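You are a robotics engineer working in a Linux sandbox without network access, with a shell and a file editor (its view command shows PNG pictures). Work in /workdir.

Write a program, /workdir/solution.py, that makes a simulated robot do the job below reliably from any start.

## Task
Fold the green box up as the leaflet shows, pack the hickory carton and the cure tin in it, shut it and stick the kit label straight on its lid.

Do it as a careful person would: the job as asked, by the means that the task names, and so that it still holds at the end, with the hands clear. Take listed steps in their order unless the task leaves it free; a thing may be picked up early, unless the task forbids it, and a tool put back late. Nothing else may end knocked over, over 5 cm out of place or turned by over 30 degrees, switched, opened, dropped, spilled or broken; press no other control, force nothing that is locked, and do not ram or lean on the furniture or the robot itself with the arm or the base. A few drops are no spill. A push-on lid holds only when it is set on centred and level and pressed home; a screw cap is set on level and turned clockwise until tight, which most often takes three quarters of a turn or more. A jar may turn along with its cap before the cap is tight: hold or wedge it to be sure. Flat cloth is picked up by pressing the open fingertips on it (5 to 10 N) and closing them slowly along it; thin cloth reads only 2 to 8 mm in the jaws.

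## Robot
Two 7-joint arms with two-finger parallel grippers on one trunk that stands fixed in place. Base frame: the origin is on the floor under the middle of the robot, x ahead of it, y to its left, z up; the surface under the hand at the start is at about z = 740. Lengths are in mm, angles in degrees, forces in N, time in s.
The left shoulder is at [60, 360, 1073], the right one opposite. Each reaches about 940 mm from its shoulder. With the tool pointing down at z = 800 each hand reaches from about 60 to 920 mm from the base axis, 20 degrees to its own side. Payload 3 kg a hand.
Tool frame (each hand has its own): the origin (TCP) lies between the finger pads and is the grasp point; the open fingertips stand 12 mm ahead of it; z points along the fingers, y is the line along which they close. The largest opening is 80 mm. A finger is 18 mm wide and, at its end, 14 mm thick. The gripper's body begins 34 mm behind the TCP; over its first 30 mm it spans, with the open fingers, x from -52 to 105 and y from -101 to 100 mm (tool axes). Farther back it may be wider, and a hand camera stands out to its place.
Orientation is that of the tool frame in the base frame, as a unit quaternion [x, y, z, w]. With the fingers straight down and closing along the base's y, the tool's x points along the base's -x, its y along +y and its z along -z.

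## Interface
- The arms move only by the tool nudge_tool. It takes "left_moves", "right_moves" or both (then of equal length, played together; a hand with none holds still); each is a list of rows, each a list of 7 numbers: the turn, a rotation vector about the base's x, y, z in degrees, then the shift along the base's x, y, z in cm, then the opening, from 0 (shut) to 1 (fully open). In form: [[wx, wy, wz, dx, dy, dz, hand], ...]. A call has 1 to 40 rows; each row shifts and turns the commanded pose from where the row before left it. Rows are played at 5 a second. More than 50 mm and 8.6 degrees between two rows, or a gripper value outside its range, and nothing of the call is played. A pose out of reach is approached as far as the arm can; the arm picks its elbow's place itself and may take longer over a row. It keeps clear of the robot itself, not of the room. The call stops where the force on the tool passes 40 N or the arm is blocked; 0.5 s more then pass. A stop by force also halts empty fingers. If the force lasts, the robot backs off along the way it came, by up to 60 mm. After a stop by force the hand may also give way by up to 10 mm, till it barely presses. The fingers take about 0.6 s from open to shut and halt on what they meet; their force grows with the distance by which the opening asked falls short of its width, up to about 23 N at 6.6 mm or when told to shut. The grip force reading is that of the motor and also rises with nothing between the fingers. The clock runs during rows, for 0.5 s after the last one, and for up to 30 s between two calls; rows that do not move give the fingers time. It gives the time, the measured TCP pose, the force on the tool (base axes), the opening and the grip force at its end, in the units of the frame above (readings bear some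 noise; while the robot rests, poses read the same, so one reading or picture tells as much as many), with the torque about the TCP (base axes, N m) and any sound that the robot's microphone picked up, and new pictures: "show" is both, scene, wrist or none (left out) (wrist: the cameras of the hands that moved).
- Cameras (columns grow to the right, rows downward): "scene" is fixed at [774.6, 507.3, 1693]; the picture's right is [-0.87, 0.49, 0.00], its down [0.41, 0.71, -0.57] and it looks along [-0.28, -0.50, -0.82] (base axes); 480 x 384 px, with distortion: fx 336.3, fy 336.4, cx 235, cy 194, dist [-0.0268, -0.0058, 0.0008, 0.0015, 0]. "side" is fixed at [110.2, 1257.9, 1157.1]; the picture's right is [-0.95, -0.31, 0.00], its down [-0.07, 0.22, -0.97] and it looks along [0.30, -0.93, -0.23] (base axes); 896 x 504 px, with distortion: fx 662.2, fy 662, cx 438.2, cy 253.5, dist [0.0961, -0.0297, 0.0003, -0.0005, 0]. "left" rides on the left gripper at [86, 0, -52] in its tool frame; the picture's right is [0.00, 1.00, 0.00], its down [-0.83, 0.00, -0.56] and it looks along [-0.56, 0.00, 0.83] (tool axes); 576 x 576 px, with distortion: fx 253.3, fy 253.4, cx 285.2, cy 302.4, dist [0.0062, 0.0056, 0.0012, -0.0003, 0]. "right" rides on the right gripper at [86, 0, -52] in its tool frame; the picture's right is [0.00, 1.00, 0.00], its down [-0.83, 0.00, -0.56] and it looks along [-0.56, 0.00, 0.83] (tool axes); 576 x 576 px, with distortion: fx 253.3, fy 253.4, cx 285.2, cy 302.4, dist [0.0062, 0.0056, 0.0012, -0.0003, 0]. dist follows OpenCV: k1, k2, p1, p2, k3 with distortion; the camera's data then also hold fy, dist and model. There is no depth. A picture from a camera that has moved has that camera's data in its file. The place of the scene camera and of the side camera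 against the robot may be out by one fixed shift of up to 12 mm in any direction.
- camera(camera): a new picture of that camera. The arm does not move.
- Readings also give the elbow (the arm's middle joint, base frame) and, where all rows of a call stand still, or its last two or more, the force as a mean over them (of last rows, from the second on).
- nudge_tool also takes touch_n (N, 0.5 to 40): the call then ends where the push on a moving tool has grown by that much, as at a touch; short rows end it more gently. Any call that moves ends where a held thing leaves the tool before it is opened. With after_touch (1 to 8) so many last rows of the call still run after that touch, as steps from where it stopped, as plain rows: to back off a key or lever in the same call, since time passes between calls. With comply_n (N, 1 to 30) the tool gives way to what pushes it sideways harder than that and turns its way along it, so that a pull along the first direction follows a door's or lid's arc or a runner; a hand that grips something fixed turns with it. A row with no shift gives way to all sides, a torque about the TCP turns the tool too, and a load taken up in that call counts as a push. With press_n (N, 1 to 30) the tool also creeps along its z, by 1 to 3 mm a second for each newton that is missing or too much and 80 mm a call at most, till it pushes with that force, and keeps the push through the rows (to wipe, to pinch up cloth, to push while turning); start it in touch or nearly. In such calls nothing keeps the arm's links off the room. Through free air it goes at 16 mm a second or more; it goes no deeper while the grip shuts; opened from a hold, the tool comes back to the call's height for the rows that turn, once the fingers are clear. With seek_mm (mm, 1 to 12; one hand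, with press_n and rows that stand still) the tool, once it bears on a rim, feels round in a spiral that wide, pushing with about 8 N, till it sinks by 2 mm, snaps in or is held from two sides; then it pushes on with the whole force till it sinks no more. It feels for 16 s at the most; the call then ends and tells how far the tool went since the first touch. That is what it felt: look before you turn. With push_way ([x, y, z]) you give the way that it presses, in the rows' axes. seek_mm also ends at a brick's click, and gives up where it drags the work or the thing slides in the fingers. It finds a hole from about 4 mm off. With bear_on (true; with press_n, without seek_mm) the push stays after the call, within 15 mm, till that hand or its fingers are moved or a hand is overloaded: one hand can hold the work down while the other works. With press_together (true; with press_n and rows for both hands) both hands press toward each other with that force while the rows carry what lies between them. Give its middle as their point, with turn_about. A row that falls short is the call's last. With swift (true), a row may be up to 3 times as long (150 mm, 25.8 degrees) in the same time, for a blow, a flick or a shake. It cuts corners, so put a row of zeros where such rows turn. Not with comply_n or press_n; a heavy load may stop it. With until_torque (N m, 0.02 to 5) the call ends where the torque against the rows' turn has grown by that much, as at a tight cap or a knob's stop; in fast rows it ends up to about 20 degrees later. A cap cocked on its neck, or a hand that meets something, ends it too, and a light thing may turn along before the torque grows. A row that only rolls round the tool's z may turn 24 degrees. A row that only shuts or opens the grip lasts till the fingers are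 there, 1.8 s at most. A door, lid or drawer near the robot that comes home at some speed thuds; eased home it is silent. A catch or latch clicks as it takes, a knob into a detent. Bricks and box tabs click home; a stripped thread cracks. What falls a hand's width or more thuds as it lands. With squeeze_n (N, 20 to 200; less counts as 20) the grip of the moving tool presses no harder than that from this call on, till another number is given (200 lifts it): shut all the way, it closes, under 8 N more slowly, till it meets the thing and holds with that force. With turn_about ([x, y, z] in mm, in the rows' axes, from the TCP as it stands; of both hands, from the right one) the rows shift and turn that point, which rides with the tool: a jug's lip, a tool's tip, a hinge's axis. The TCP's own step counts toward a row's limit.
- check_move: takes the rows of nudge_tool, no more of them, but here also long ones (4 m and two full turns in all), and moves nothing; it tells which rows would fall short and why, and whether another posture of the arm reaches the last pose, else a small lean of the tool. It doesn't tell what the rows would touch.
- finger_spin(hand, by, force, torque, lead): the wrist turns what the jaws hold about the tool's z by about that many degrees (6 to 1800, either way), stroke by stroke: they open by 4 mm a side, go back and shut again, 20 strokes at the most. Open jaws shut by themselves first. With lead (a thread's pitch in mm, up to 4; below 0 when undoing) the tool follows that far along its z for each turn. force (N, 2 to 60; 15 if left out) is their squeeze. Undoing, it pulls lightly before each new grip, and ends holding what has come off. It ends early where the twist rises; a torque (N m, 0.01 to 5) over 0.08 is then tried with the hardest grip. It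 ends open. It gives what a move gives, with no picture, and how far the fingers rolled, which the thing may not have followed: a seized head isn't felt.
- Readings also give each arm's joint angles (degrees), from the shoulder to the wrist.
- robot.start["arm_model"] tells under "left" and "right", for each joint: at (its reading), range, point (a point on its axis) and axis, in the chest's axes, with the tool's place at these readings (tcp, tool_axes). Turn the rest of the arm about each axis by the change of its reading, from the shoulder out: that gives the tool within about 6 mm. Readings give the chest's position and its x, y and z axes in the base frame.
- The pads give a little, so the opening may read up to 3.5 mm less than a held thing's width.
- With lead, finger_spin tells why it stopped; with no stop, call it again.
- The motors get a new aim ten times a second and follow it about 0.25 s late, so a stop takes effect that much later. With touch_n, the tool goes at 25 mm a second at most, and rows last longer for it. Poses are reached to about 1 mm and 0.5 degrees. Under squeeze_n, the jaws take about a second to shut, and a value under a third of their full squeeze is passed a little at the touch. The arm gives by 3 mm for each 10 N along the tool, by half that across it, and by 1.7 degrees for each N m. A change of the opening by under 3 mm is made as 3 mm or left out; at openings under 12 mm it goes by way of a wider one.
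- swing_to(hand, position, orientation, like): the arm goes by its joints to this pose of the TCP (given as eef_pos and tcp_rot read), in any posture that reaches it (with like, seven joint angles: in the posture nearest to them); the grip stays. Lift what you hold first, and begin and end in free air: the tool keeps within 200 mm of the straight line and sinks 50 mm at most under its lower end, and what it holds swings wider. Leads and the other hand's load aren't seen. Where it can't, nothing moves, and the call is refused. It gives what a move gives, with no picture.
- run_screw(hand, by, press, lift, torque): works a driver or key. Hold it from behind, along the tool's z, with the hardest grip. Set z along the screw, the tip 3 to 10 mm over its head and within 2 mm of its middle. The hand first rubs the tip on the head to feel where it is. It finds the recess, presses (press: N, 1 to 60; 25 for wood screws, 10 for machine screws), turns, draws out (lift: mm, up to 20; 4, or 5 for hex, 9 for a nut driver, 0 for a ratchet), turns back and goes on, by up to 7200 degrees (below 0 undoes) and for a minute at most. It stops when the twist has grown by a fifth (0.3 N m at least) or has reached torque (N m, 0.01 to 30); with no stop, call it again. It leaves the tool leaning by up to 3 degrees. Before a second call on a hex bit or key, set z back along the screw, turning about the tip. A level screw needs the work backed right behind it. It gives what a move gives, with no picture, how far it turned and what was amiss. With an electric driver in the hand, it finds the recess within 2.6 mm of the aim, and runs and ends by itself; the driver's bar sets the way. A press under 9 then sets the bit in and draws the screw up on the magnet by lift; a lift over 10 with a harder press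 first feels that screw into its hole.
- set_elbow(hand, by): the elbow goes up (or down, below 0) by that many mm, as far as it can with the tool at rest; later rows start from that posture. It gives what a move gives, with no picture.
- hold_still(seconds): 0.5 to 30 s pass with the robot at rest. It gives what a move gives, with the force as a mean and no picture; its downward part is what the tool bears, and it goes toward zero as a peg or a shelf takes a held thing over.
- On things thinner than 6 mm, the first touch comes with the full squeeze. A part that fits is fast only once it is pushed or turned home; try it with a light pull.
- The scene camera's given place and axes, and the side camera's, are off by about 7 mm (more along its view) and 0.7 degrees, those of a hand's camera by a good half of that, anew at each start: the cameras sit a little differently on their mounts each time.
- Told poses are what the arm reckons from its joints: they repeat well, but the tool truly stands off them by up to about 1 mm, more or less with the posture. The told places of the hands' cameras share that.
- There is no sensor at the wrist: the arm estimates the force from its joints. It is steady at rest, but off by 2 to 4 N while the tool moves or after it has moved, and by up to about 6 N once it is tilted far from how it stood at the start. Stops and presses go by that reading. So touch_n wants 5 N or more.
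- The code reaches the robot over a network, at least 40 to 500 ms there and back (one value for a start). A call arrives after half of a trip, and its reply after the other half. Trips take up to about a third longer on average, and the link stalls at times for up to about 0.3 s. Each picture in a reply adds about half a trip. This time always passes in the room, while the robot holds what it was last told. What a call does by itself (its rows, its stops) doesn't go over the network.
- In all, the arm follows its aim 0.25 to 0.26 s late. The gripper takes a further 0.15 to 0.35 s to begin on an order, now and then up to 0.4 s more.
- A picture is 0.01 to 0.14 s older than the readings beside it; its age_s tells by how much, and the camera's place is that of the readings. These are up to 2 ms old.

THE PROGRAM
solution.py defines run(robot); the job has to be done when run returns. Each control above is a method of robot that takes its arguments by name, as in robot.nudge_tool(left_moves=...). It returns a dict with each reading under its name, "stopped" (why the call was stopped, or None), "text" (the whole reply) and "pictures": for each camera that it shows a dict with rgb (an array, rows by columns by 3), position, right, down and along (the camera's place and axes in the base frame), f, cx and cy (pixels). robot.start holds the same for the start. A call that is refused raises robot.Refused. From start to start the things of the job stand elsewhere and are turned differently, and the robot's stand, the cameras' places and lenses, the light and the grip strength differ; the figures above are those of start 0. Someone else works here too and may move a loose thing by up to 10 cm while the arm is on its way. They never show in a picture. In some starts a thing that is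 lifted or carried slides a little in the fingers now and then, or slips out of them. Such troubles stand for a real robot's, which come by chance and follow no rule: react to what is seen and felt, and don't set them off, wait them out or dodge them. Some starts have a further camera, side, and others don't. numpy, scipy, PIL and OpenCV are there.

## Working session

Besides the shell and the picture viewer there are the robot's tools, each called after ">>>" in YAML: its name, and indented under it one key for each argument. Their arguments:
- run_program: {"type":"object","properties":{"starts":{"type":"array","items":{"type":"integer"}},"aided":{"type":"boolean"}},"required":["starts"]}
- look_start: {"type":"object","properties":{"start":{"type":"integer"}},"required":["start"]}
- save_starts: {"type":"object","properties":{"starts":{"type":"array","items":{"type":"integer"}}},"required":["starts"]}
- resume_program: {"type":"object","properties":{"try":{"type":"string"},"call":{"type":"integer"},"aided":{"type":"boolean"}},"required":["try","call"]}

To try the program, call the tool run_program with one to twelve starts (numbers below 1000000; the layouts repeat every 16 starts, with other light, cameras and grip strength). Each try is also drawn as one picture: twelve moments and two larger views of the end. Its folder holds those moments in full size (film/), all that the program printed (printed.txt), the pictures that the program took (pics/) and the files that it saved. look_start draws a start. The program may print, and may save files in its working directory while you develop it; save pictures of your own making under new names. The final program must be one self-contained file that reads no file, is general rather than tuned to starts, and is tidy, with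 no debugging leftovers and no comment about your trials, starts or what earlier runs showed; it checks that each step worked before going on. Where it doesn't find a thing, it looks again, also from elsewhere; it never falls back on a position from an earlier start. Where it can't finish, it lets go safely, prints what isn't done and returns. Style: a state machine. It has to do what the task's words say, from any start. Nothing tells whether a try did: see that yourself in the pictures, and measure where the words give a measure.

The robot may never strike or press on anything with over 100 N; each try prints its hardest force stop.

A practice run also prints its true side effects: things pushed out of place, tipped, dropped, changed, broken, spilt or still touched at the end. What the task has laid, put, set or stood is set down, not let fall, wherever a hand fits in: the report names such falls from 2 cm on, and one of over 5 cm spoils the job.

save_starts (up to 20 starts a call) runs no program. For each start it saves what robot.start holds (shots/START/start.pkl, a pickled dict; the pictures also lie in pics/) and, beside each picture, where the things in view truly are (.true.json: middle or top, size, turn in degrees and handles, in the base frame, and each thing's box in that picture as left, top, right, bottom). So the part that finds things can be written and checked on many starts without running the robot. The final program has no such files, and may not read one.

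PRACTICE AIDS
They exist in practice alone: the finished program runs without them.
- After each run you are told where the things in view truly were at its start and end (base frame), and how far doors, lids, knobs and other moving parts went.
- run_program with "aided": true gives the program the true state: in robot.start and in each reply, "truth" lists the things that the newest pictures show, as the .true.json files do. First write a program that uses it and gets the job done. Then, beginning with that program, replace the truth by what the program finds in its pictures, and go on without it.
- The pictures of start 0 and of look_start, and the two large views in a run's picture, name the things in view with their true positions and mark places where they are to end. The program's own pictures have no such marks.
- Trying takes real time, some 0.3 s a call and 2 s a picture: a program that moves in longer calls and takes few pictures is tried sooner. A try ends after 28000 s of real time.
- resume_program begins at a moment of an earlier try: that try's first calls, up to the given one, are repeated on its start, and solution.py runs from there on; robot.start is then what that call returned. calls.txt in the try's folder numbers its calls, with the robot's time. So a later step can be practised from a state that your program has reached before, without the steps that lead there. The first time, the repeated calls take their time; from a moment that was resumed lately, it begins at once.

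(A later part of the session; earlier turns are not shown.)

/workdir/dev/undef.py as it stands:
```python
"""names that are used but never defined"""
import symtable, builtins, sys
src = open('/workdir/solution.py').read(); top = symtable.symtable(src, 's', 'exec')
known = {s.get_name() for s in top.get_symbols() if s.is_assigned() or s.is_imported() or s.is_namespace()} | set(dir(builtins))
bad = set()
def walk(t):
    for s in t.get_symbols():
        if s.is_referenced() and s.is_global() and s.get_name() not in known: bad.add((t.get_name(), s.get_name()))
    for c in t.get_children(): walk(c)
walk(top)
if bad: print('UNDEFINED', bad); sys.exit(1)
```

```bash
cd /workdir && ls && wc -l src/*.py && cat mk.sh && cat sm.sh
```

```text
__pycache__
dev
last.sh
lg.sh
mk.sh
pics
runs
shots
sm.sh
solution.py
src
start0
tmp
  270 src/a_core.py
  215 src/b_model.py
  453 src/c_vision.py
  171 src/d_plan.py
  451 src/e_folds.py
  494 src/f_job.py
 2054 total
#!/bin/bash
# mk.sh [CHEAT=1] [STOP_AT=name] [FIRST=name] [MAX_TROUBLE=n] [BLOB=path] [X=extra.py]
cd /workdir; CHEAT=0; STOP_AT=; FIRST=; MAX_TROUBLE=99; BLOB=/dev/null; X=/dev/null
for a in "$@"; do eval "$a"; done
{ cat src/*.py; echo; echo "CHEAT=$CHEAT; STOP_AT='$STOP_AT'; FIRST='$FIRST'; MAX_TROUBLE=$MAX_TROUBLE; BLOB='$(cat $BLOB)'"; cat $X dev/dbg.py; } > solution.py
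python3 -m py_compile solution.py && python3 dev/undef.py && echo built
#!/bin/bash
# sm.sh run-number: short summary of each start
for R in /workdir/runs/$1_start*; do echo "== $(basename $R)"
grep -E '^(STATE|TROUBLE|RESULT|FINISHED|Not done|Traceback|letting)|STOP|out of reach|Error' $R/log.txt | grep -v 'held thing left the tool.*##' | sed -E 's/ \(the readings are from after.*measured one//; s/; the commanded pose is now the measured one//; s/ J\[[^]]*\]\[[^]]*\]//; s/, approached as far as the arm can//' | awk '/^STATE/{if($2==p){n++}else{if(p)printf "%s%s%s ", p, s, (n>1?"x" n:""); p=$2; s=$3; n=1}; next} {if(p)printf "%s%s%s", p, s, (n>1?"x" n:""); p=""; print ""; printf "%s ", substr($0,1,'${W:-230}')} END{print ""}'
done
```

```bash
cd /workdir && cat src/a_core.py src/b_model.py
```

```text
"""Fold a roll-end mailer box, pack it, shut it and label it with two arms.

Lengths are in mm and angles in degrees. Heights count from the table top. The box frame has its
origin in the middle of the floor, u to the right, v toward the lid and z up.
"""
import re
from collections import Counter, namedtuple
from itertools import product

import cv2
import numpy as np
from scipy import ndimage
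from scipy.spatial.transform import Rotation

TABLE_Z = 740.0
LEFT, RIGHT = -1, 1
SIDES = (LEFT, RIGHT)
HAND = {LEFT: "left", RIGHT: "right"}
SHOULDER = {side: np.array([60.0, -360.0 * side]) for side in SIDES}
X, Y, Z = np.eye(3)


class Trouble(Exception):
    """A step did not go as planned; it may be tried again."""


# ---------------------------------------------------------------- geometry

def vec(*values):
    return np.array(values, float)


def sin(angle):
    return np.sin(np.radians(angle))


def cos(angle):
    return np.cos(np.radians(angle))


def wrap(angle, period=360):
    return (angle + period / 2) % period - period / 2


def unit(v):
    return v / np.maximum(np.linalg.norm(v, axis=-1, keepdims=True), 1e-9)


def rot(axis, angle):
    return Rotation.from_rotvec(axis * angle, degrees=True)


def placed(pose, points):
    """Points of the frame pose = (x, y, yaw) in table coordinates."""
    return rot(Z, pose[2]).apply(points) + vec(pose[0], pose[1], 0)


def local(pose, points):
    """Table points in the frame pose = (x, y, yaw)."""
    return rot(Z, -pose[2]).apply(points - vec(pose[0], pose[1], 0))


def upright(heading):
    """Fingers straight down, the hand camera standing out toward heading (0 is +x or +u)."""
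    return rot(Z, heading) * rot(X, 180)


def lean(angle, toward=0):
    """Tips the top of the tool toward a heading."""
    return rot(rot(Z, toward).apply(Y), angle)


TABLE = vec(0, 0, 0)
OUTWARD = upright(0)       # right hand: camera away from the box, jaws along v
FORWARD = upright(-90)     # camera before the box, jaws along u

# A waypoint: the middle of the fingertips, the tool's turn and the jaw gap. None keeps the last.
Way = namedtuple("Way", "tip turn gap", defaults=(None, None, None))
STILL = Way()


def way(tip, turn, gap=None, spot=(0, 0, 0)):
    """The waypoint that puts spot (tool axes, from the middle of the fingertips) at tip."""
    return Way(vec(*tip) - turn.apply(spot), turn, gap)


def jaws(gap):
    return Way(gap=gap)


def moved(w, *shift):
    return w._replace(tip=w.tip + vec(*shift))


def drawn_back(w, distance):
    return w._replace(tip=w.tip - w.turn.apply(Z) * distance)


def swung(w, pivot, axis, angle):
    turn = rot(axis, angle)
    return Way(pivot + turn.apply(w.tip - pivot), turn * w.turn, w.gap)


def straightened(turn):
    """The nearest turn with the fingers straight down."""
    axis = turn.apply(Z)
    return rot(unit(np.cross(axis, -Z)), np.degrees(np.arccos(np.clip(-axis[2], -1, 1)))) * turn


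def cornered(turn, toward):
    """Tilts the tool slightly, so that only the fingertips' corner on that side can touch the table."""
    x, y, _ = np.sign(turn.inv().apply(toward))
    return turn * rot(vec(y, -x, 0), 1.8)


def mirrored(side, w):
    """Waypoints are written for the right side of the box; this gives them for either side."""
    if side == RIGHT or w.tip is None:
        return w
    turn = np.diag([-1, 1, 1]) @ w.turn.as_matrix() @ np.diag([1, -1, 1])
    return Way(w.tip * vec(-1, 1, 1), Rotation.from_matrix(turn), w.gap)


# ---------------------------------------------------------------- arms

class Arms:
    """Both arms, moved through waypoints that are given in self.frame."""

    TIP = 12.0  # the fingertips stand this far ahead of the tool's origin
    UPPER_ARM_ROLL = 8.0

    def __init__(self, robot):
        self.robot = robot
        self.reading = robot.start
        self.frame = TABLE
        self.asked_gap = {side: min(80.0, self.gap(side)) for side in SIDES}
        self.aim = dict.fromkeys(SIDES)
        self.bearing = {}  # the force with which a resting hand keeps pressing down
        self.jolts = Counter()
        self.clicks = 0

    def gap(self, side):
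        return self.reading[HAND[side] + "_finger_gap"]

    def pinches(self, side):
        return self.asked_gap[side] == 0 and self.gap(side) > 0.8

    def force(self, side):
        return rot(Z, -self.frame[2]).apply(self.reading[HAND[side] + "_force"])

    def on_table(self, side):
        turn = Rotation.from_quat(self.reading[HAND[side] + "_tcp_rot"])
        tip = vec(*self.reading[HAND[side] + "_eef_pos"]) + turn.apply(Z) * self.TIP - Z * TABLE_Z
        return Way(tip, turn, self.gap(side))

    def at(self, side):
        """Where the hand is, as a waypoint."""
        tip, turn, _ = self.on_table(side)
        return Way(local(self.frame, tip), rot(Z, -self.frame[2]) * turn)

    def _keys(self, side, path, length, loaded):
        """Where the hand starts, then the path at a given length, in table coordinates and with nothing left out."""
        start = self.aim[side] if loaded and self.aim[side] else self.on_table(side)
        keys = [start._replace(gap=self.asked_gap[side])]
        for w in path + path[-1:] * (length - len(path)):
            old = keys[-1]
            keys.append(Way(old.tip if w.tip is None else placed(self.frame, w.tip),
                            old.turn if w.turn is None else rot(Z, self.frame[2]) * w.turn,
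                            old.gap if w.gap is None else float(np.clip(w.gap, 0, 80))))
        return keys

    def _rows(self, keys, step, angle):
        """The rows for each hand, and for each row the number of the key that it leads to."""
        rows, targets = {side: [] for side in keys}, []
        for index in range(1, min(map(len, keys.values()))):
            legs, count = {}, 1
            for side in keys:
                old, new = keys[side][index - 1:index + 1]
                shift = new.tip - old.tip - (new.turn.apply(Z) - old.turn.apply(Z)) * self.TIP
                twist = (new.turn * old.turn.inv()).as_rotvec(degrees=True)
                legs[side] = np.r_[twist, shift / 10]
                count = max(count, int(np.ceil(max(np.linalg.norm(shift) / step, np.linalg.norm(twist) / angle))))
            for side, leg in legs.items():
                rows[side] += [[*map(float, leg / count), keys[side][index].gap / 80]] * count
            targets += [index] * count
        return rows, targets

    def _play(self, keys, step, angle, options):
        """Gives why the move was stopped, or None, and the number of the key that it was making for."""
        rows, targets = self._rows(keys, step, angle)
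        for first in range(0, len(targets), 40):
            part = {HAND[side] + "_moves": rows[side][first:first + 40] for side in keys}
            extra = {k: v for k, v in options.items() if k != "show" or first + 40 >= len(targets)}
            try:
                self.reading = self.robot.nudge_tool(**part, **extra)
            except self.robot.Refused as refusal:
                raise Trouble(f"move refused: {refusal}") from refusal
            for side in keys:
                self.asked_gap[side] = 80 * part[HAND[side] + "_moves"][-1][6]
            self.clicks += self.reading["text"].count("click")
            if stopped := self.reading["stopped"]:
                row = re.search(r"row (\d+)", stopped)
                return stopped, targets[min(first + (int(row[1]) if row else 40), len(targets)) - 1]
            if "out of reach" in self.reading["text"]:
                return "out of reach", targets[-1]
        return None, targets[-1]

    def both(self, paths, step=30, angle=7, loaded=False, giving=False, **options):
        """Play {side: waypoints} together. Gives True where the move ended at an asked touch.

        A loaded hand goes on from its last aim, not from where the load has pushed it. What is
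        giving may collapse in the jaws, which ends the move early but is no trouble. After one
        jolt, as when a fingertip catches on the table, the rest of the move is played a little higher.
        """
        length = max(map(len, paths.values()))
        keys = {side: self._keys(side, path, length, loaded) for side, path in paths.items()}
        for side in paths:
            self.aim[side] = None
            self.bearing.pop(side, None)
        stopped, target = self._play(keys, step, angle, options)
        if stopped and "passed its limit" in stopped and "other arm" not in stopped:
            rise = {side: 0.5 * (HAND[side] in stopped) for side in keys}
            self.jolts.update(side for side in keys if rise[side])
            for side, force in list(self.bearing.items()):
                self.press(side, force, rows=6, bear_on=True)
            keys = {side: [self.on_table(side)] + [moved(w, 0, 0, rise[side]) for w in keys[side][target:]]
                    for side in keys}
            stopped, _ = self._play(keys, step, angle, options)
        if stopped == "out of reach":
            if max(np.linalg.norm(self.on_table(side).tip - keys[side][-1].tip) for side in keys) < 12:
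                return False
        elif stopped and ("as much as was asked" in stopped or giving and "left the tool" in stopped):
            return True
        if stopped:
            self.bearing.clear()
            raise Trouble(stopped)
        if options.get("bear_on"):
            self.bearing.update(dict.fromkeys(paths, options["press_n"]))
        elif "press_n" not in options:
            self.aim.update({side: keys[side][-1] for side in keys})
        return False

    def one(self, side, path, **options):
        return self.both({side: path}, **options)

    def sided(self, side, path, **options):
        """Play a path that is written for the right hand with either hand, mirrored."""
        return self.one(side, [mirrored(side, w) for w in path], **options)

    def ease_in(self, side, path):
        """Go slowly where nothing should be in the way."""
        if self.one(side, path, step=5, touch_n=10):
            raise Trouble(f"the {HAND[side]} hand has met something")

    def press(self, side, force, rows=4, path=(), **options):
        self.one(side, [*path] + [STILL] * rows, press_n=force, push_way=[0, 0, -1], **options)

    def unwind(self, side, slack=20):
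        """In free air: where the upper arm or the wrist has left its usual posture, bring it back."""
        hand = HAND[side]
        angles, (x, y, z) = self.reading[hand + "_joint angles"], self.reading[hand + "_eef_pos"]
        if abs(angles[2] - self.UPPER_ARM_ROLL) > slack or abs(angles[4]) > 100 or angles[5] < 0:
            bearing = side * np.degrees(np.arctan2(y - SHOULDER[side][1], x - SHOULDER[side][0]))
            like = [bearing - self.UPPER_ARM_ROLL, 10, self.UPPER_ARM_ROLL, angles[3], 0, 50, angles[6]]
            try:
                self.reading = self.robot.swing_to(hand=hand, position=[x, y, z], like=list(map(float, like)),
                                                   orientation=self.reading[hand + "_tcp_rot"])
            except self.robot.Refused:
                return
            self.aim[side] = None


# ---------------------------------------------------------------- the box

CARD = 3.0
HALF_U, HALF_V = 108.2, 66.6   # the floor's creases
WALL_U = 105.0                 # the ears' creases, and the middle of a rolled side wall
WALL_HEIGHT = 65.0
LID_U, LID_LENGTH = 97.0, 129.4

# name: parent, a point on the crease, the way from the crease into the panel, outline when flat
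MIDDLE_PANELS = {
    "floor": (None, (0, 0), (0, 1), [(108.2, -66.6), (108.2, 66.6)]),
    "front": ("floor", (0, -66.6), (0, -1), [(105, -131.6), (105, -66.6)]),
    "back": ("floor", (0, 66.6), (0, 1), [(105, 66.6), (105, 131.6)]),
    "lid": ("back", (0, 131.6), (0, 1), [(97, 131.6), (97, 261)]),
    "tuck": ("lid", (0, 261), (0, 1), [(92, 261), (92, 303), (85, 314.5), (73, 319.8)]),
}
SIDE_PANELS = {
    "outer": ("floor", (108.2, 0), (1, 0), [(108.2, -67.5), (173.3, -67.5), (173.3, 67.5), (108.2, 67.5)]),
    "rim": ("outer", (173.3, 0), (1, 0), [(173.3, -63), (180.1, -63), (180.1, 63), (173.3, 63)]),
    "inner": ("rim", (180.1, 0), (1, 0), [(180.1, -63), (243, -60.4), (243, 60.4), (180.1, 63)]),
    "front ear": ("front", (105, 0), (1, 0), [(105, -129.3), (142, -126.6), (167, -113.5), (167, -70), (105, -70)]),
    "back ear": ("back", (105, 0), (1, 0), [(105, 70), (167, 70), (167, 113.5), (142, 126.6), (105, 129.3)]),
    "wing": ("lid", (97, 0), (1, 0), [(97, 133.5), (113, 139), (130, 153), (153, 189), (153, 235), (97, 254.7)]),
}


class Panel:
    """A convex piece of the blank, with points along its outline."""

    def __init__(self, parent, crease, outward, outline):
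        self.parent = parent
        self.pivot = vec(*crease, CARD / 2)
        self.axis = np.cross(vec(*outward, 0), Z)
        self.corners = np.array([(u, v, CARD / 2) for u, v in outline])
        self.rim, self.rim_out, self.normals = outline_points(self.corners)
        self.rim_along = np.cross(Z, self.rim_out)
        self.offsets = np.sum(self.normals * self.corners, axis=1)


def outline_points(corners, spacing=7):
    """Points along a level anticlockwise outline, their outward normals, and the sides' normals."""
    sides = np.roll(corners, -1, axis=0) - corners
    normals = unit(np.cross(sides, Z))
    points, outs = [], []
    for corner, side, normal in zip(corners, sides, normals):
        count = max(1, int(np.linalg.norm(side) / spacing))
        points += [corner + side * (k + 0.5) / count for k in range(count)]
        outs += [normal] * count
    return np.array(points), np.array(outs), normals


def build_panels():
    def flipped(outline):
        return [(-u, v) for u, v in reversed(outline)]

    panels = {name: Panel(parent, crease, outward, half + flipped(half))
              for name, (parent, crease, outward, half) in MIDDLE_PANELS.items()}
    for side in SIDES:
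        for name, (parent, (u, v), _, outline) in SIDE_PANELS.items():
            panels[name, side] = Panel(parent if parent in MIDDLE_PANELS else (parent, side), (side * u, v),
                                       (side, 0), outline if side == RIGHT else flipped(outline))
    return panels


PANELS = build_panels()
SLOT = {name: 3 + k for k, name in enumerate(list(PANELS)[1:])}
RIM_OWNER = np.concatenate([np.full(len(panel.rim), SLOT.get(name, 0)) for name, panel in PANELS.items()])
LARGE_CREASES = ["front", "back", "lid", "tuck", ("outer", LEFT), ("outer", RIGHT)]


def fold_matrix(axis, angle):
    cross = np.array([[0, -axis[2], axis[1]], [axis[2], 0, -axis[0]], [-axis[1], axis[0], 0]])
    return np.eye(3) + sin(angle) * cross + (1 - cos(angle)) * cross @ cross


class Box:
    """The box as a vector: x, y, yaw and the fold angle of each crease."""

    def __init__(self, state):
        self.state = np.array(state, float)
        self.last_seen = self.state.copy()
        self.firm = set()  # creases that the rolled walls have locked square

    @classmethod
    def flat(cls, pose):
        return cls(np.r_[pose, np.zeros(len(SLOT))])

    @property
    def pose(self):
        return self.state[:3]

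    def __getitem__(self, crease):
        return self.state[SLOT[crease]]

    def __setitem__(self, crease, angle):
        self.state[SLOT[crease]] = angle

    def lock(self, side):
        self.firm |= {"front", "back"} | {(name, side) for name in SIDE_PANELS if name != "wing"}
        for crease in self.firm:
            self[crease] = 90

    def frames(self):
        """For each panel, the turn and shift that take it from the flat blank to its place."""
        frames = {}
        for name, panel in PANELS.items():
            if panel.parent is None:
                frames[name] = fold_matrix(Z, self.state[2]), vec(*self.state[:2], 0)
            else:
                turn, shift = frames[panel.parent]
                fold = fold_matrix(panel.axis, self[name])
                frames[name] = turn @ fold, shift + turn @ (panel.pivot - fold @ panel.pivot)
        return frames

    @property
    def lid_slope(self):
        """The lid's angle over the table: 0 when flat behind the box, 180 when shut."""
        return self["back"] + self["lid"]

    def hulls(self):
        return [PANELS[name].corners @ turn.T + shift for name, (turn, shift) in self.frames().items()]

    def rims(self, eye):
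        """Outline points of the faces that are turned to the eye, their normals and tangents."""
        points, outs, tangents = [], [], []
        for name, (turn, shift) in self.frames().items():
            panel = PANELS[name]
            facing = np.clip((eye - shift) @ turn[:, 2] / 20, -1, 1)
            points.append(panel.rim @ turn.T + shift + turn[:, 2] * facing * CARD / 2)
            outs.append(panel.rim_out @ turn.T)
            tangents.append(panel.rim_along @ turn.T)
        return np.vstack(points), np.vstack(outs), np.vstack(tangents)

    def contrast(self, view, points, outs, tangents):
        """The image to search, the points with no card behind them, and those with card far behind."""
        distance = np.linalg.norm(points - view.eye, axis=1)
        across = unit(np.cross(points - view.eye, tangents))
        across *= (np.sign(np.sum(across * outs, axis=1)) * np.maximum(distance / 100, 4))[:, None]
        shows = self.depth(view.eye, unit(points - outs - view.eye)) > distance - 5
        beyond = self.depth(view.eye, unit(points + across - view.eye))
        return view.greenness, shows & np.isinf(beyond), shows & (beyond > distance + 10)

    def depth(self, eye, rays):
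        """How far each ray goes before it meets the card."""
        nearest = np.full(len(rays), np.inf)
        for name, (turn, shift) in self.frames().items():
            panel = PANELS[name]
            origin, along = (eye - shift) @ turn, rays @ turn
            slope = np.where(np.abs(along[:, 2]) < 1e-6, 1e-6, along[:, 2])
            for face in (0, CARD):
                reach = (face - origin[2]) / slope
                spots = origin + along * reach[:, None]
                inside = (spots @ panel.normals.T < panel.offsets + 1.3).all(axis=1)
                nearest = np.where(inside & (reach > 0), np.minimum(nearest, reach), nearest)
        return nearest


# ---------------------------------------------------------------- the other things

def block(xs, ys, zs):
    return np.array([(x, y, z) for x in xs for y in ys for z in zs], float)


def slab(length, width, bottom, top):
    return block((-length / 2, length / 2), (-width / 2, width / 2), (bottom, top))


def is_pink(view):
    red, green, blue = np.moveaxis(view.rgb, 2, 0)
    return (red - green > 4 + 0.07 * red) & (blue - green > -0.25 * (red - green)) & (green > 0.4 * red)


def is_orange(view):
    red, green, blue = np.moveaxis(view.rgb, 2, 0)
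    return (red - blue > 6 + 0.3 * red) & (np.abs((red + blue) / 2 - green) < 0.25 * (red - blue))


Item = namedtuple("Item", "name size colour")
CARTON = Item("hickory carton", (110, 52, 21), is_orange)
TIN = Item("cure tin", (90, 54, 21), is_pink)
ITEMS = (CARTON, TIN)

# How an item lies: its pose, and its length, width and height that way up.
Lie = namedtuple("Lie", "pose size")

LABEL_WIDTH, LABEL_LENGTH = 76.0, 114.0
FEEDER_HEIGHT = 75.0
FEEDER = block((-60, 60), (-33, 85), (0, FEEDER_HEIGHT))  # in the label's frame; the label juts out toward -y


class Label:
    """The label on a plane, given by its turn and origin: x, y, yaw and height. Its long side is its own y."""

    CORNERS = block((-1, 1), (-1, 1), [0])[[0, 2, 3, 1]] * vec(LABEL_WIDTH, LABEL_LENGTH, 0) / 2
    RIM, OUTS, _ = outline_points(CORNERS, 4)

    def __init__(self, pose, height, plane=(Rotation.identity(), 0)):
        self.state = np.r_[pose, height]
        self.plane = plane

    @property
    def pose(self):
        return self.state[:3]

    def rims(self, _eye):
        turn, origin = self.plane
        points, outs = placed(self.pose, self.RIM) + Z * self.state[3], rot(Z, self.state[2]).apply(self.OUTS)
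        return turn.apply(points) + origin, turn.apply(outs), turn.apply(np.cross(Z, outs))

    def contrast(self, view, points, outs, _tangents):
        beside = view.sample(view.light, view.project(points + 8 * outs)[None])[0]
        dark = beside < 0.6 * view.table_light
        return view.light, dark, np.zeros_like(dark)
```

```bash
cd /workdir && cat src/c_vision.py
```

```text
# ---------------------------------------------------------------- pictures

def hand_hulls(gap):
    """Convex parts of a hand, in tool axes from the middle of the fingertips."""
    hulls = [block((-31, 31), (-101, 101), (-112, -45)), block((-52, -31), (-17, 17), (-112, -54)),
             block((-50, 50), (-50, 50), (-290, -112)), block((80, 106), (-14, 14), (-80, -50)),
             block((31, 86), (-7, 7), (-100, -75))]
    for side in (-1, 1):
        inner = side * gap / 2
        hulls.append(block((-9, 9), (inner, inner + side * 14), (-20, 0)))
        hulls.append(np.vstack([block((-9, 9), (inner, inner + side * 15), [-18]),
                                block((-11, 11), (inner, inner + side * 28), [-46])]))
    return hulls


class View:
    """One picture of a hand camera. mount is that camera's turn and shift from its told place."""

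    def __init__(self, arms, side, mount):
        shot = arms.reading["pictures"][HAND[side]]
        self.side, self.mount = side, mount
        self.told_eye = vec(*shot["position"]) - Z * TABLE_Z
        self.told_axes = np.array([shot["right"], shot["down"], shot["along"]]).T
        self.focal = vec(shot["f"], shot.get("fy", shot["f"]))
        self.centre = vec(shot["cx"], shot["cy"])
        self.distortion = shot.get("dist", [0] * 5)
        rgb = cv2.GaussianBlur(np.asarray(shot["rgb"], np.float32), (0, 0), 0.7)
        self.size = rgb.shape[:2]
        self.hidden = self._robot_mask(arms)
        self.rgb, self.table_light = self._balanced(rgb)
        red, green, blue = np.moveaxis(self.rgb, 2, 0)
        self.light = self.rgb.mean(axis=2)
        self.greenness = green - (red + blue) / 2
        self.green = (green - np.maximum(red, blue) > 3 + 0.12 * green) & ~self.hidden

    def _robot_mask(self, arms):
        hulls = []
        for side in SIDES:
            tip, turn, gap = arms.on_table(side)
            parts = [turn.apply(hull) + tip for hull in hand_hulls(gap)]
            if side == self.side:
                hulls += parts[-4:]
            else:
                wrist, elbow = tip - turn.apply(Z) * 230, vec(*arms.reading[HAND[side] + "_elbow"]) - Z * TABLE_Z
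                cube = block(*[(-65, 65)] * 3)
                hulls += parts + [cube + spot for spot in np.linspace(wrist, elbow, 6)]
        mask = cv2.dilate(self.paint(hulls), np.ones((15, 15), np.uint8)) > 0
        mask[int(self.centre[1] + 0.8 * self.focal[1]):] = True
        return mask

    def _balanced(self, rgb):
        """The picture with its colour cast taken out, so that the table is grey, and how light that is."""
        pixels = rgb[::4, ::4][~self.hidden[::4, ::4]]
        pixels = pixels[(pixels.max(axis=1) > 60) & (pixels.max(axis=1) < 245)]
        hues = pixels / pixels.mean(axis=1, keepdims=True)
        cast = np.float32([1.02, 1.02, 0.96])
        first = max(0.06, np.percentile(np.abs(hues - cast).max(axis=1), 15)) if len(hues) else 0
        for leeway in (min(first, 0.2), 0.06, 0.06):
            grey = np.abs(hues - cast).max(axis=1) < leeway
            if grey.sum() < 200:
                return rgb, 140.0
            cast = np.median(hues[grey], axis=0)
        return rgb / cast, float(np.percentile(pixels[grey].mean(axis=1), 60))

    @property
    def eye(self):
        return self.told_eye + self.told_axes @ self.mount[3:]

    def project(self, points, limit=1.9):
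        """Pixels of table points; those too far off the axis give NaN."""
        axes = self.told_axes @ Rotation.from_rotvec(self.mount[:3], degrees=True).as_matrix()
        seen = (points - self.eye) @ axes
        x, y = np.moveaxis(seen[..., :2] / np.maximum(seen[..., 2:], 1e-3), -1, 0)
        square = np.minimum(x * x + y * y, 4.0)
        k1, k2, p1, p2, k3 = self.distortion
        gain = 1 + square * (k1 + square * (k2 + square * k3))
        gain = np.where((seen[..., 2] > 5) & (np.hypot(x, y) < limit), gain, np.nan)
        bent = np.stack([x * gain + 2 * p1 * x * y + p2 * (square + 2 * x * x),
                         y * gain + 2 * p2 * x * y + p1 * (square + 2 * y * y)], axis=-1)
        return bent * self.focal + self.centre

    def over_table(self, edge):
        """The pixels that do not look past the table's near edge."""
        spots = (np.dstack(np.meshgrid(*map(np.arange, self.size[::-1]))) - self.centre) / self.focal
        rays = np.dstack([spots, np.ones(self.size)]) @ self.told_axes.T
        return (rays[..., 2] < 0) & ((edge + 8 - self.eye[0]) * rays[..., 2] > -self.eye[2] * rays[..., 0])

    def outline(self, points, outs, tangents):
        """Pixels of outline points, and the outline's outward normals in the picture."""
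        pixels = self.project(points)
        normals = unit(self.project(points + tangents) - pixels)[:, ::-1] * vec(1, -1)
        return pixels, normals * np.sign(np.sum(normals * (self.project(points + outs) - pixels), axis=1))[:, None]

    def paint(self, hulls, shrink=1):
        """A mask of convex bodies, at 1/shrink of the picture's size."""
        mask = np.zeros((self.size[0] // shrink, self.size[1] // shrink), np.uint8)
        pixels = (self.project(np.vstack(hulls), limit=8) + 0.5) / shrink - 0.5
        for part in np.split(pixels, np.cumsum([len(hull) for hull in hulls])[:-1]):
            part = part[np.isfinite(part[:, 0])]
            if len(part) > 2:
                cv2.fillConvexPoly(mask, cv2.convexHull((part * 16).astype(np.int32)), 1, shift=4)
        return mask

    def sample(self, image, pixels):
        """Values of an image at pixels; NaN outside the picture and behind the robot."""
        spots = np.nan_to_num(pixels, nan=-9).astype(np.float32)
        known = np.where(self.hidden, np.nan, image).astype(np.float32)
        return cv2.remap(known, spots, None, cv2.INTER_LINEAR, borderValue=np.nan)


class Plan:
    """A grid over the table, on which pictures are laid out as seen from above."""

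    CELL = 4.0
    xs, ys = np.arange(100, 1100, CELL), np.arange(-800, 900, CELL)

    @classmethod
    def grid(cls, height):
        return np.stack(np.meshgrid(cls.xs, cls.ys, [float(height)], indexing="ij"), axis=-1)[:, :, 0]

    @classmethod
    def layers(cls, views, feature, height):
        return np.array([view.sample(feature(view), view.project(cls.grid(height))) for view in views])

    @classmethod
    def votes(cls, views, feature, height):
        """From -1 where no view shows the feature to 1 where all do; 0 where none sees the spot."""
        layers = 2 * cls.layers(views, feature, height) - 1
        return (np.nansum(layers, axis=0) / np.maximum(np.isfinite(layers).sum(axis=0), 1)).astype(np.float32)

    @classmethod
    def stencil(cls, hulls, yaw, radius):
        size = int(radius / cls.CELL)
        mask = np.zeros((2 * size + 1, 2 * size + 1), np.uint8)
        for hull in hulls:
            cells = rot(Z, yaw).apply(hull)[:, 1::-1] / cls.CELL + size
            cv2.fillConvexPoly(mask, cv2.convexHull((cells * 16).astype(np.int32)), 1, shift=4)
        return mask.astype(np.float32)

    @classmethod
    def cover(cls, hulls):
        """The cells under convex bodies."""
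        mask = np.zeros((len(cls.xs), len(cls.ys)), np.uint8)
        for hull in hulls:
            cells = (hull[:, 1::-1] - (cls.ys[0], cls.xs[0])) / cls.CELL
            cv2.fillConvexPoly(mask, cv2.convexHull((cells * 16).astype(np.int32)), 1, shift=4)
        return mask > 0

    @classmethod
    def best_pose(cls, score, yaws):
        """The pose with the highest value among the maps score(yaw), and that value."""
        best = (-np.inf, None)
        for yaw in yaws:
            values = score(yaw)
            i, j = np.unravel_index(np.argmax(values), values.shape)
            if values[i, j] > best[0]:
                best = (values[i, j], vec(cls.xs[i], cls.ys[j], yaw))
        return best[::-1]


def correlate(image, stencil):
    return cv2.filter2D(image, -1, stencil, borderType=cv2.BORDER_CONSTANT)


# ---------------------------------------------------------------- fitting shapes to pictures

def edge_offsets(view, image, pixels, normals, reach, falling):
    """How far out along each normal the best edge lies, and how steep it is.

    Where falling is set, only a fall of the image's value toward the outside counts.
    """
    steps = np.arange(-reach - 1, reach + 1.1, 0.5)
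    line = pixels[:, None] + normals[:, None] * steps[:, None]
    beside = normals[:, None, ::-1] * vec(1.5, -1.5)
    profile = np.mean([view.sample(image, line + k * beside) for k in (-1, 0, 1)], axis=0)
    fall = (profile[:, :-2] - profile[:, 2:])
    fall = np.where(falling[:, None], fall, np.abs(fall))
    seen = np.isfinite(fall).all(axis=1)
    fall = np.nan_to_num(fall)
    peak = 1 + np.argmax((fall * (1 - 0.5 * (steps[1:-1] / reach) ** 2))[:, 1:-1], axis=1)
    before, top, after = (fall[np.arange(len(fall)), peak + k] for k in (-1, 0, 1))
    fine = np.clip((after - before) / np.maximum(2 * (2 * top - before - after), 1e-3), -1, 1)
    return steps[peak + 1] + 0.5 * fine, np.where(seen, top, np.nan)


def find_edges(shape, view, reach):
    """Match the shape's outline to a view: chosen points, their normals, targets and weights."""
    points, outs, tangents = shape.rims(view.eye)
    pixels, normals = view.outline(points, outs, tangents)
    image, clear, faint = shape.contrast(view, points, outs, tangents)
    chosen = np.flatnonzero((clear | faint) & np.isfinite(normals[:, 0]))
    if len(chosen) == 0:
        return chosen, np.zeros((0, 2)), np.zeros((0, 2)), np.zeros(0)
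    pixels, normals, clear = pixels[chosen], normals[chosen], clear[chosen]
    offsets, steepness = edge_offsets(view, image, pixels, normals, reach, clear)
    weights = np.clip(steepness / 3 - 0.5, 0, 1) * np.where(clear, 1, 0.4)
    seen = np.isfinite(weights)
    return chosen[seen], normals[seen], (pixels + normals * offsets[:, None])[seen], weights[seen]


def fit_edges(shape, views, spread, reaches=(8, 5, 3, 3), mounts=(), least=12):
    """Move the shape's outline onto the edges in the views; spread is how unsure its state is.

    The camera mounts that are given are fitted along. Returns the share of edge points that agree,
    or 0 where fewer than least of them show.
    """
    free = np.flatnonzero(spread)
    knobs = [(shape.state, k) for k in free] + [(mount, k) for mount in mounts for k in range(6)]
    doubt = np.r_[spread[free], np.tile([0.5, 0.5, 0.5, 4, 4, 4], len(mounts))]
    prior = np.r_[shape.state[free], np.zeros(6 * len(mounts))]

    def misses(matches):
        return np.concatenate([np.sum(normals * (view.project(shape.rims(view.eye)[0][chosen]) - targets), axis=1)
                               for view, (chosen, normals, targets, _) in zip(views, matches)])

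    for reach in reaches:
        matches = [find_edges(shape, view, reach) for view in views]
        weights = np.concatenate([match[3] for match in matches])
        miss = np.nan_to_num(misses(matches))
        if len(miss) < least:
            return 0.0
        slopes = []
        for values, k in knobs:
            values[k] += 0.1
            slopes.append(np.nan_to_num(misses(matches) - miss) / 0.1)
            values[k] -= 0.1
        slopes, change = np.array(slopes).T, np.zeros(len(knobs))
        drift = prior - [values[k] for values, k in knobs]
        for scale in np.geomspace(reach / 2, max(0.7, reach / 6), 6):
            trust = weights / (1 + ((miss + slopes @ change) / scale) ** 2) ** 2
            change = np.linalg.solve(slopes.T @ (slopes * trust[:, None]) + np.diag(4 / doubt ** 2),
                                     4 * drift / doubt ** 2 - slopes.T @ (trust * miss))
        for (values, k), delta in zip(knobs, change):
            values[k] += delta
    return float(np.mean((np.abs(miss + slopes @ change) < 1.5) & (weights > 0.1)))


def mismatch_with(views, feature, shrink=3):
    """A function that tells how badly convex bodies cover a feature: 0 is best, 1 is worst."""
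    def small(mask):
        return cv2.resize(mask.astype(np.float32), None, fx=1 / shrink, fy=1 / shrink, interpolation=cv2.INTER_AREA)

    wanted = [(small(feature(view) & ~view.hidden), small(~view.hidden)) for view in views]

    def mismatch(hulls):
        shared = either = 1e-6
        for view, (mask, known) in zip(views, wanted):
            painted = view.paint(hulls, shrink) * known
            shared += np.minimum(painted, mask).sum()
            either += np.maximum(painted, mask).sum()
        return 1 - shared / either

    return mismatch


def descend(cost, state, steps, rounds=4):
    """Lower cost() by changing state in place, one entry at a time, in steps that shrink."""
    best = cost()
    for scale in 0.5 ** np.arange(rounds):
        for _ in range(4):
            before = best
            for k in np.flatnonzero(steps):
                for step in (steps[k] * scale, -steps[k] * scale):
                    while True:
                        state[k] += step
                        value = cost()
                        if value > best - 1e-5:
                            state[k] -= step
                            break
                        best = value
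            if best == before:
                break
    return best


def find_blank(views):
    """The flat blank, searched for all over the table; None if it is not there."""
    votes = Plan.votes(views, lambda view: view.green, CARD)
    hulls = Box.flat(TABLE).hulls()
    pose, score = Plan.best_pose(lambda yaw: correlate(votes, Plan.stencil(hulls, yaw, 340)), range(-180, 180, 4))
    return Box.flat(pose) if score > 0.5 * Plan.stencil(hulls, 0, 340).sum() else None


def edge_support(box, views, crease):
    """How much steeper the pictures are along a panel's outline than beside it."""
    total = 0.0
    for view in views:
        points, outs, tangents = box.rims(view.eye)
        own = RIM_OWNER == SLOT[crease]
        points, outs, tangents = points[own], outs[own], tangents[own]
        image, clear, faint = box.contrast(view, points, outs, tangents)
        pixels, normals = view.outline(points, outs, tangents)
        shows = (clear | faint) & np.isfinite(normals[:, 0])
        if shows.any():
            steepness = edge_offsets(view, image, pixels[shows], normals[shows], 1, clear[shows])[1]
            total += np.nansum(np.clip(steepness / 5, 0, 1) - 0.5)
    return total


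def follow_box(box, views, worked):
    """Bring the box up to date from the views. Returns the share of its outline that they confirm.

    The box holds what the last move should have made of it. The creases in worked may stand at any
    angle, and the move may also have failed and left all as it was last seen.
    """
    mismatch = mismatch_with(views, lambda view: view.green)
    loose = np.array([crease not in box.firm for crease in SLOT])
    spread = np.r_[10, 10, 5, 5.0 * loose]

    def cost():
        return mismatch(box.hulls())

    def scan(crease, step):
        costs = {}
        for angle in np.arange(-42 * (crease == "lid" or crease[0] == "front ear"), 111, step):
            box[crease] = angle
            costs[angle] = cost() - 5e-4 * edge_support(box, views, crease) * (step < 5)
        box[crease] = min(costs, key=costs.get)

    def settle():
        descend(cost, box.state, (16, 16, 6), 3)
        for crease in worked:
            scan(crease, 6)
        descend(cost, box.state, np.r_[4, 4, 2, 4.0 * loose * [crease in LARGE_CREASES for crease in SLOT]], 2)
        fit_edges(box, views, spread, (6, 4))
        for crease in worked:
            if crease not in LARGE_CREASES:
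                scan(crease, 3)
        return fit_edges(box, views, spread, (4, 3, 3))

    expected = box.state.copy()
    agreement = settle()
    if agreement < 0.55:
        box.state[:] = expected
        costs = {}
        for offset in block(range(-120, 121, 40), range(-120, 121, 40), range(-45, 46, 15)):
            box.state[:3] = expected[:3] + offset
            costs[tuple(box.pose)] = cost()
        box.state[:3] = min(costs, key=costs.get)
        agreement = settle()
    if worked:
        done, merit = box.state.copy(), agreement - cost()
        box.state[3:] = np.where(loose, box.last_seen[3:], 90)
        if (undone := settle()) - cost() > merit + 0.03:
            agreement = undone
        else:
            box.state[:] = done
    if agreement > 0.5:
        box.last_seen = box.state.copy()
    else:
        box.state[:] = expected
    return agreement


def is_bare_table(view):
    slope = np.hypot(*np.gradient(np.log(cv2.GaussianBlur(view.light, (0, 0), 1.2) + 10)))
    smooth = cv2.dilate(slope, np.ones((3, 3), np.uint8)) < 0.035
    return smooth & (np.ptp(view.rgb, axis=2) < 6 + 0.1 * view.light) & (view.light > 0.42 * view.table_light)


def find_table_edge(views):
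    """The x of the table's near edge."""
    votes = Plan.votes(views, lambda view: is_bare_table(view) | view.green, 0)
    profile = votes[:, np.abs(Plan.ys - 100) < 450].mean(axis=1)
    rise = np.convolve(profile, np.r_[np.ones(12), -np.ones(12)], "same")
    return float(Plan.xs[12 + np.argmax(rise[12:len(rise) // 2])]) - Plan.CELL


def is_dark(view):
    return (view.light < 0.6 * view.table_light) & ~view.green


def feeder_darkness(views, pose):
    """The dark share of what the views show where the feeder would be, were the label at this pose."""
    label = placed(pose, slab(LABEL_WIDTH + 4, LABEL_LENGTH + 4, FEEDER_HEIGHT, FEEDER_HEIGHT))
    return np.mean(np.concatenate([is_dark(view)[(view.paint([placed(pose, FEEDER)]) > view.paint([label])) & ~view.hidden]
                                   for view in views]))


def find_label(views, edge):
    """The label on its dark feeder, on the right of the table and within reach; None if it is not there."""
    def stencil(yaw):
        label = Plan.stencil([slab(LABEL_WIDTH - 8, LABEL_LENGTH - 8, 0, 0)], yaw, 120)
        rest = Plan.stencil([FEEDER], yaw, 120) * (1 - Plan.stencil([slab(LABEL_WIDTH, LABEL_LENGTH, 0, 0)], yaw, 120))
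        return (rest / rest.sum() - label / label.sum()) / 2

    votes = Plan.votes(views, is_dark, FEEDER_HEIGHT)
    votes[Plan.xs < edge] = -1
    grid = Plan.grid(0)
    possible = (grid[..., 1] < -60) & (from_shoulder(RIGHT, grid) < 860)
    for _ in range(3):
        pose, score = Plan.best_pose(lambda yaw: correlate(votes, stencil(yaw)) * possible, range(-180, 180, 5))
        label = Label(pose, FEEDER_HEIGHT)
        if score > 0.5 and fit_edges(label, views, vec(8, 8, 5, 2), (6, 4, 3, 3), least=45) > 0.8:
            flip = max((0, 180), key=lambda flip: feeder_darkness(views, label.pose + Z * flip))
            label.state[2] = wrap(label.state[2] + flip)
            return label
        possible &= ~Plan.cover([placed(pose, slab(100, 100, 0, 0))])
    return None


def find_item(item, views, edge, base=0.0):
    """How the item lies on the table, flat or on its side; None if it is not seen."""
    def stencil(size, yaw):
        top = Plan.stencil([slab(size[0], size[1], 0, 0)], yaw, 110)
        ring = Plan.stencil([slab(size[0] + 44, size[1] + 44, 0, 0)], yaw, 110) - top
        return (top / top.sum() - ring / ring.sum()) / 2

    length, width, height = item.size
    coloured, found = {view: item.colour(view) & view.over_table(edge) for view in views}, []
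    for size in ((length, width, height), (length, height, width)):
        votes = Plan.votes(views, coloured.get, base + size[2])
        pose, score = Plan.best_pose(lambda yaw: correlate(votes, stencil(size, yaw)), range(-90, 90, 10))
        if score < 0.45:
            continue
        near = [placed(pose, slab(size[0] + 50, size[1] + 50, base, base + 60))]
        mismatch = mismatch_with(views, lambda view: solid(coloured[view]) & (view.paint(near) > 0), 1)
        shape = slab(size[0], size[1], base, base + size[2])
        found.append((descend(lambda: mismatch([placed(pose, shape)]), pose, (3, 3, 4), 3), Lie(pose, size)))
    worst, lie = min(found, key=lambda entry: entry[0], default=(1, None))
    return lie if worst < 0.4 else None


def lies_in_box(item, views, pose):
    """Whether the item shows in the open box at this pose, and nowhere on or beside its walls."""
    inside = near = 0
    for view in views:
        coloured = ndimage.binary_opening(item.colour(view) & view.over_table(pose[0] - 80) & ~view.hidden)
        inside += (coloured * view.paint([placed(pose, slab(2 * WALL_U, 2 * HALF_V, 0, 56))])).sum()
        near += (coloured * view.paint([placed(pose, slab(2 * WALL_U + 30, 2 * HALF_V + 30, 0, 100))])).sum()
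    return inside > max(400, 0.9 * near)


def solid(mask):
    """The mask with the print on a thing filled in."""
    return ndimage.binary_fill_holes(cv2.morphologyEx(mask.astype(np.uint8), cv2.MORPH_CLOSE, np.ones((5, 5), np.uint8)))


class Room:
    """How far each spot is from the nearest thing that stands up from the table, or from what was not seen."""

    def __init__(self, views, edge, low_things, tall_things):
        bare = (np.nan_to_num(Plan.layers(views, is_bare_table, 0)) > 0.9).any(axis=0)
        bare |= ndimage.binary_dilation(Plan.cover(low_things), iterations=5)
        bare[Plan.xs < edge + 20] = True
        taken = ndimage.binary_opening(~bare, np.ones((2, 2))) | Plan.cover(tall_things)
        self.distance = (ndimage.distance_transform_edt(~taken) - ndimage.distance_transform_edt(taken)) * Plan.CELL

    def clearance(self, points):
        cells = (points[..., :2] - (Plan.xs[0], Plan.ys[0])) / Plan.CELL
        return ndimage.map_coordinates(self.distance, np.moveaxis(cells, -1, 0), order=1, mode="nearest")
```

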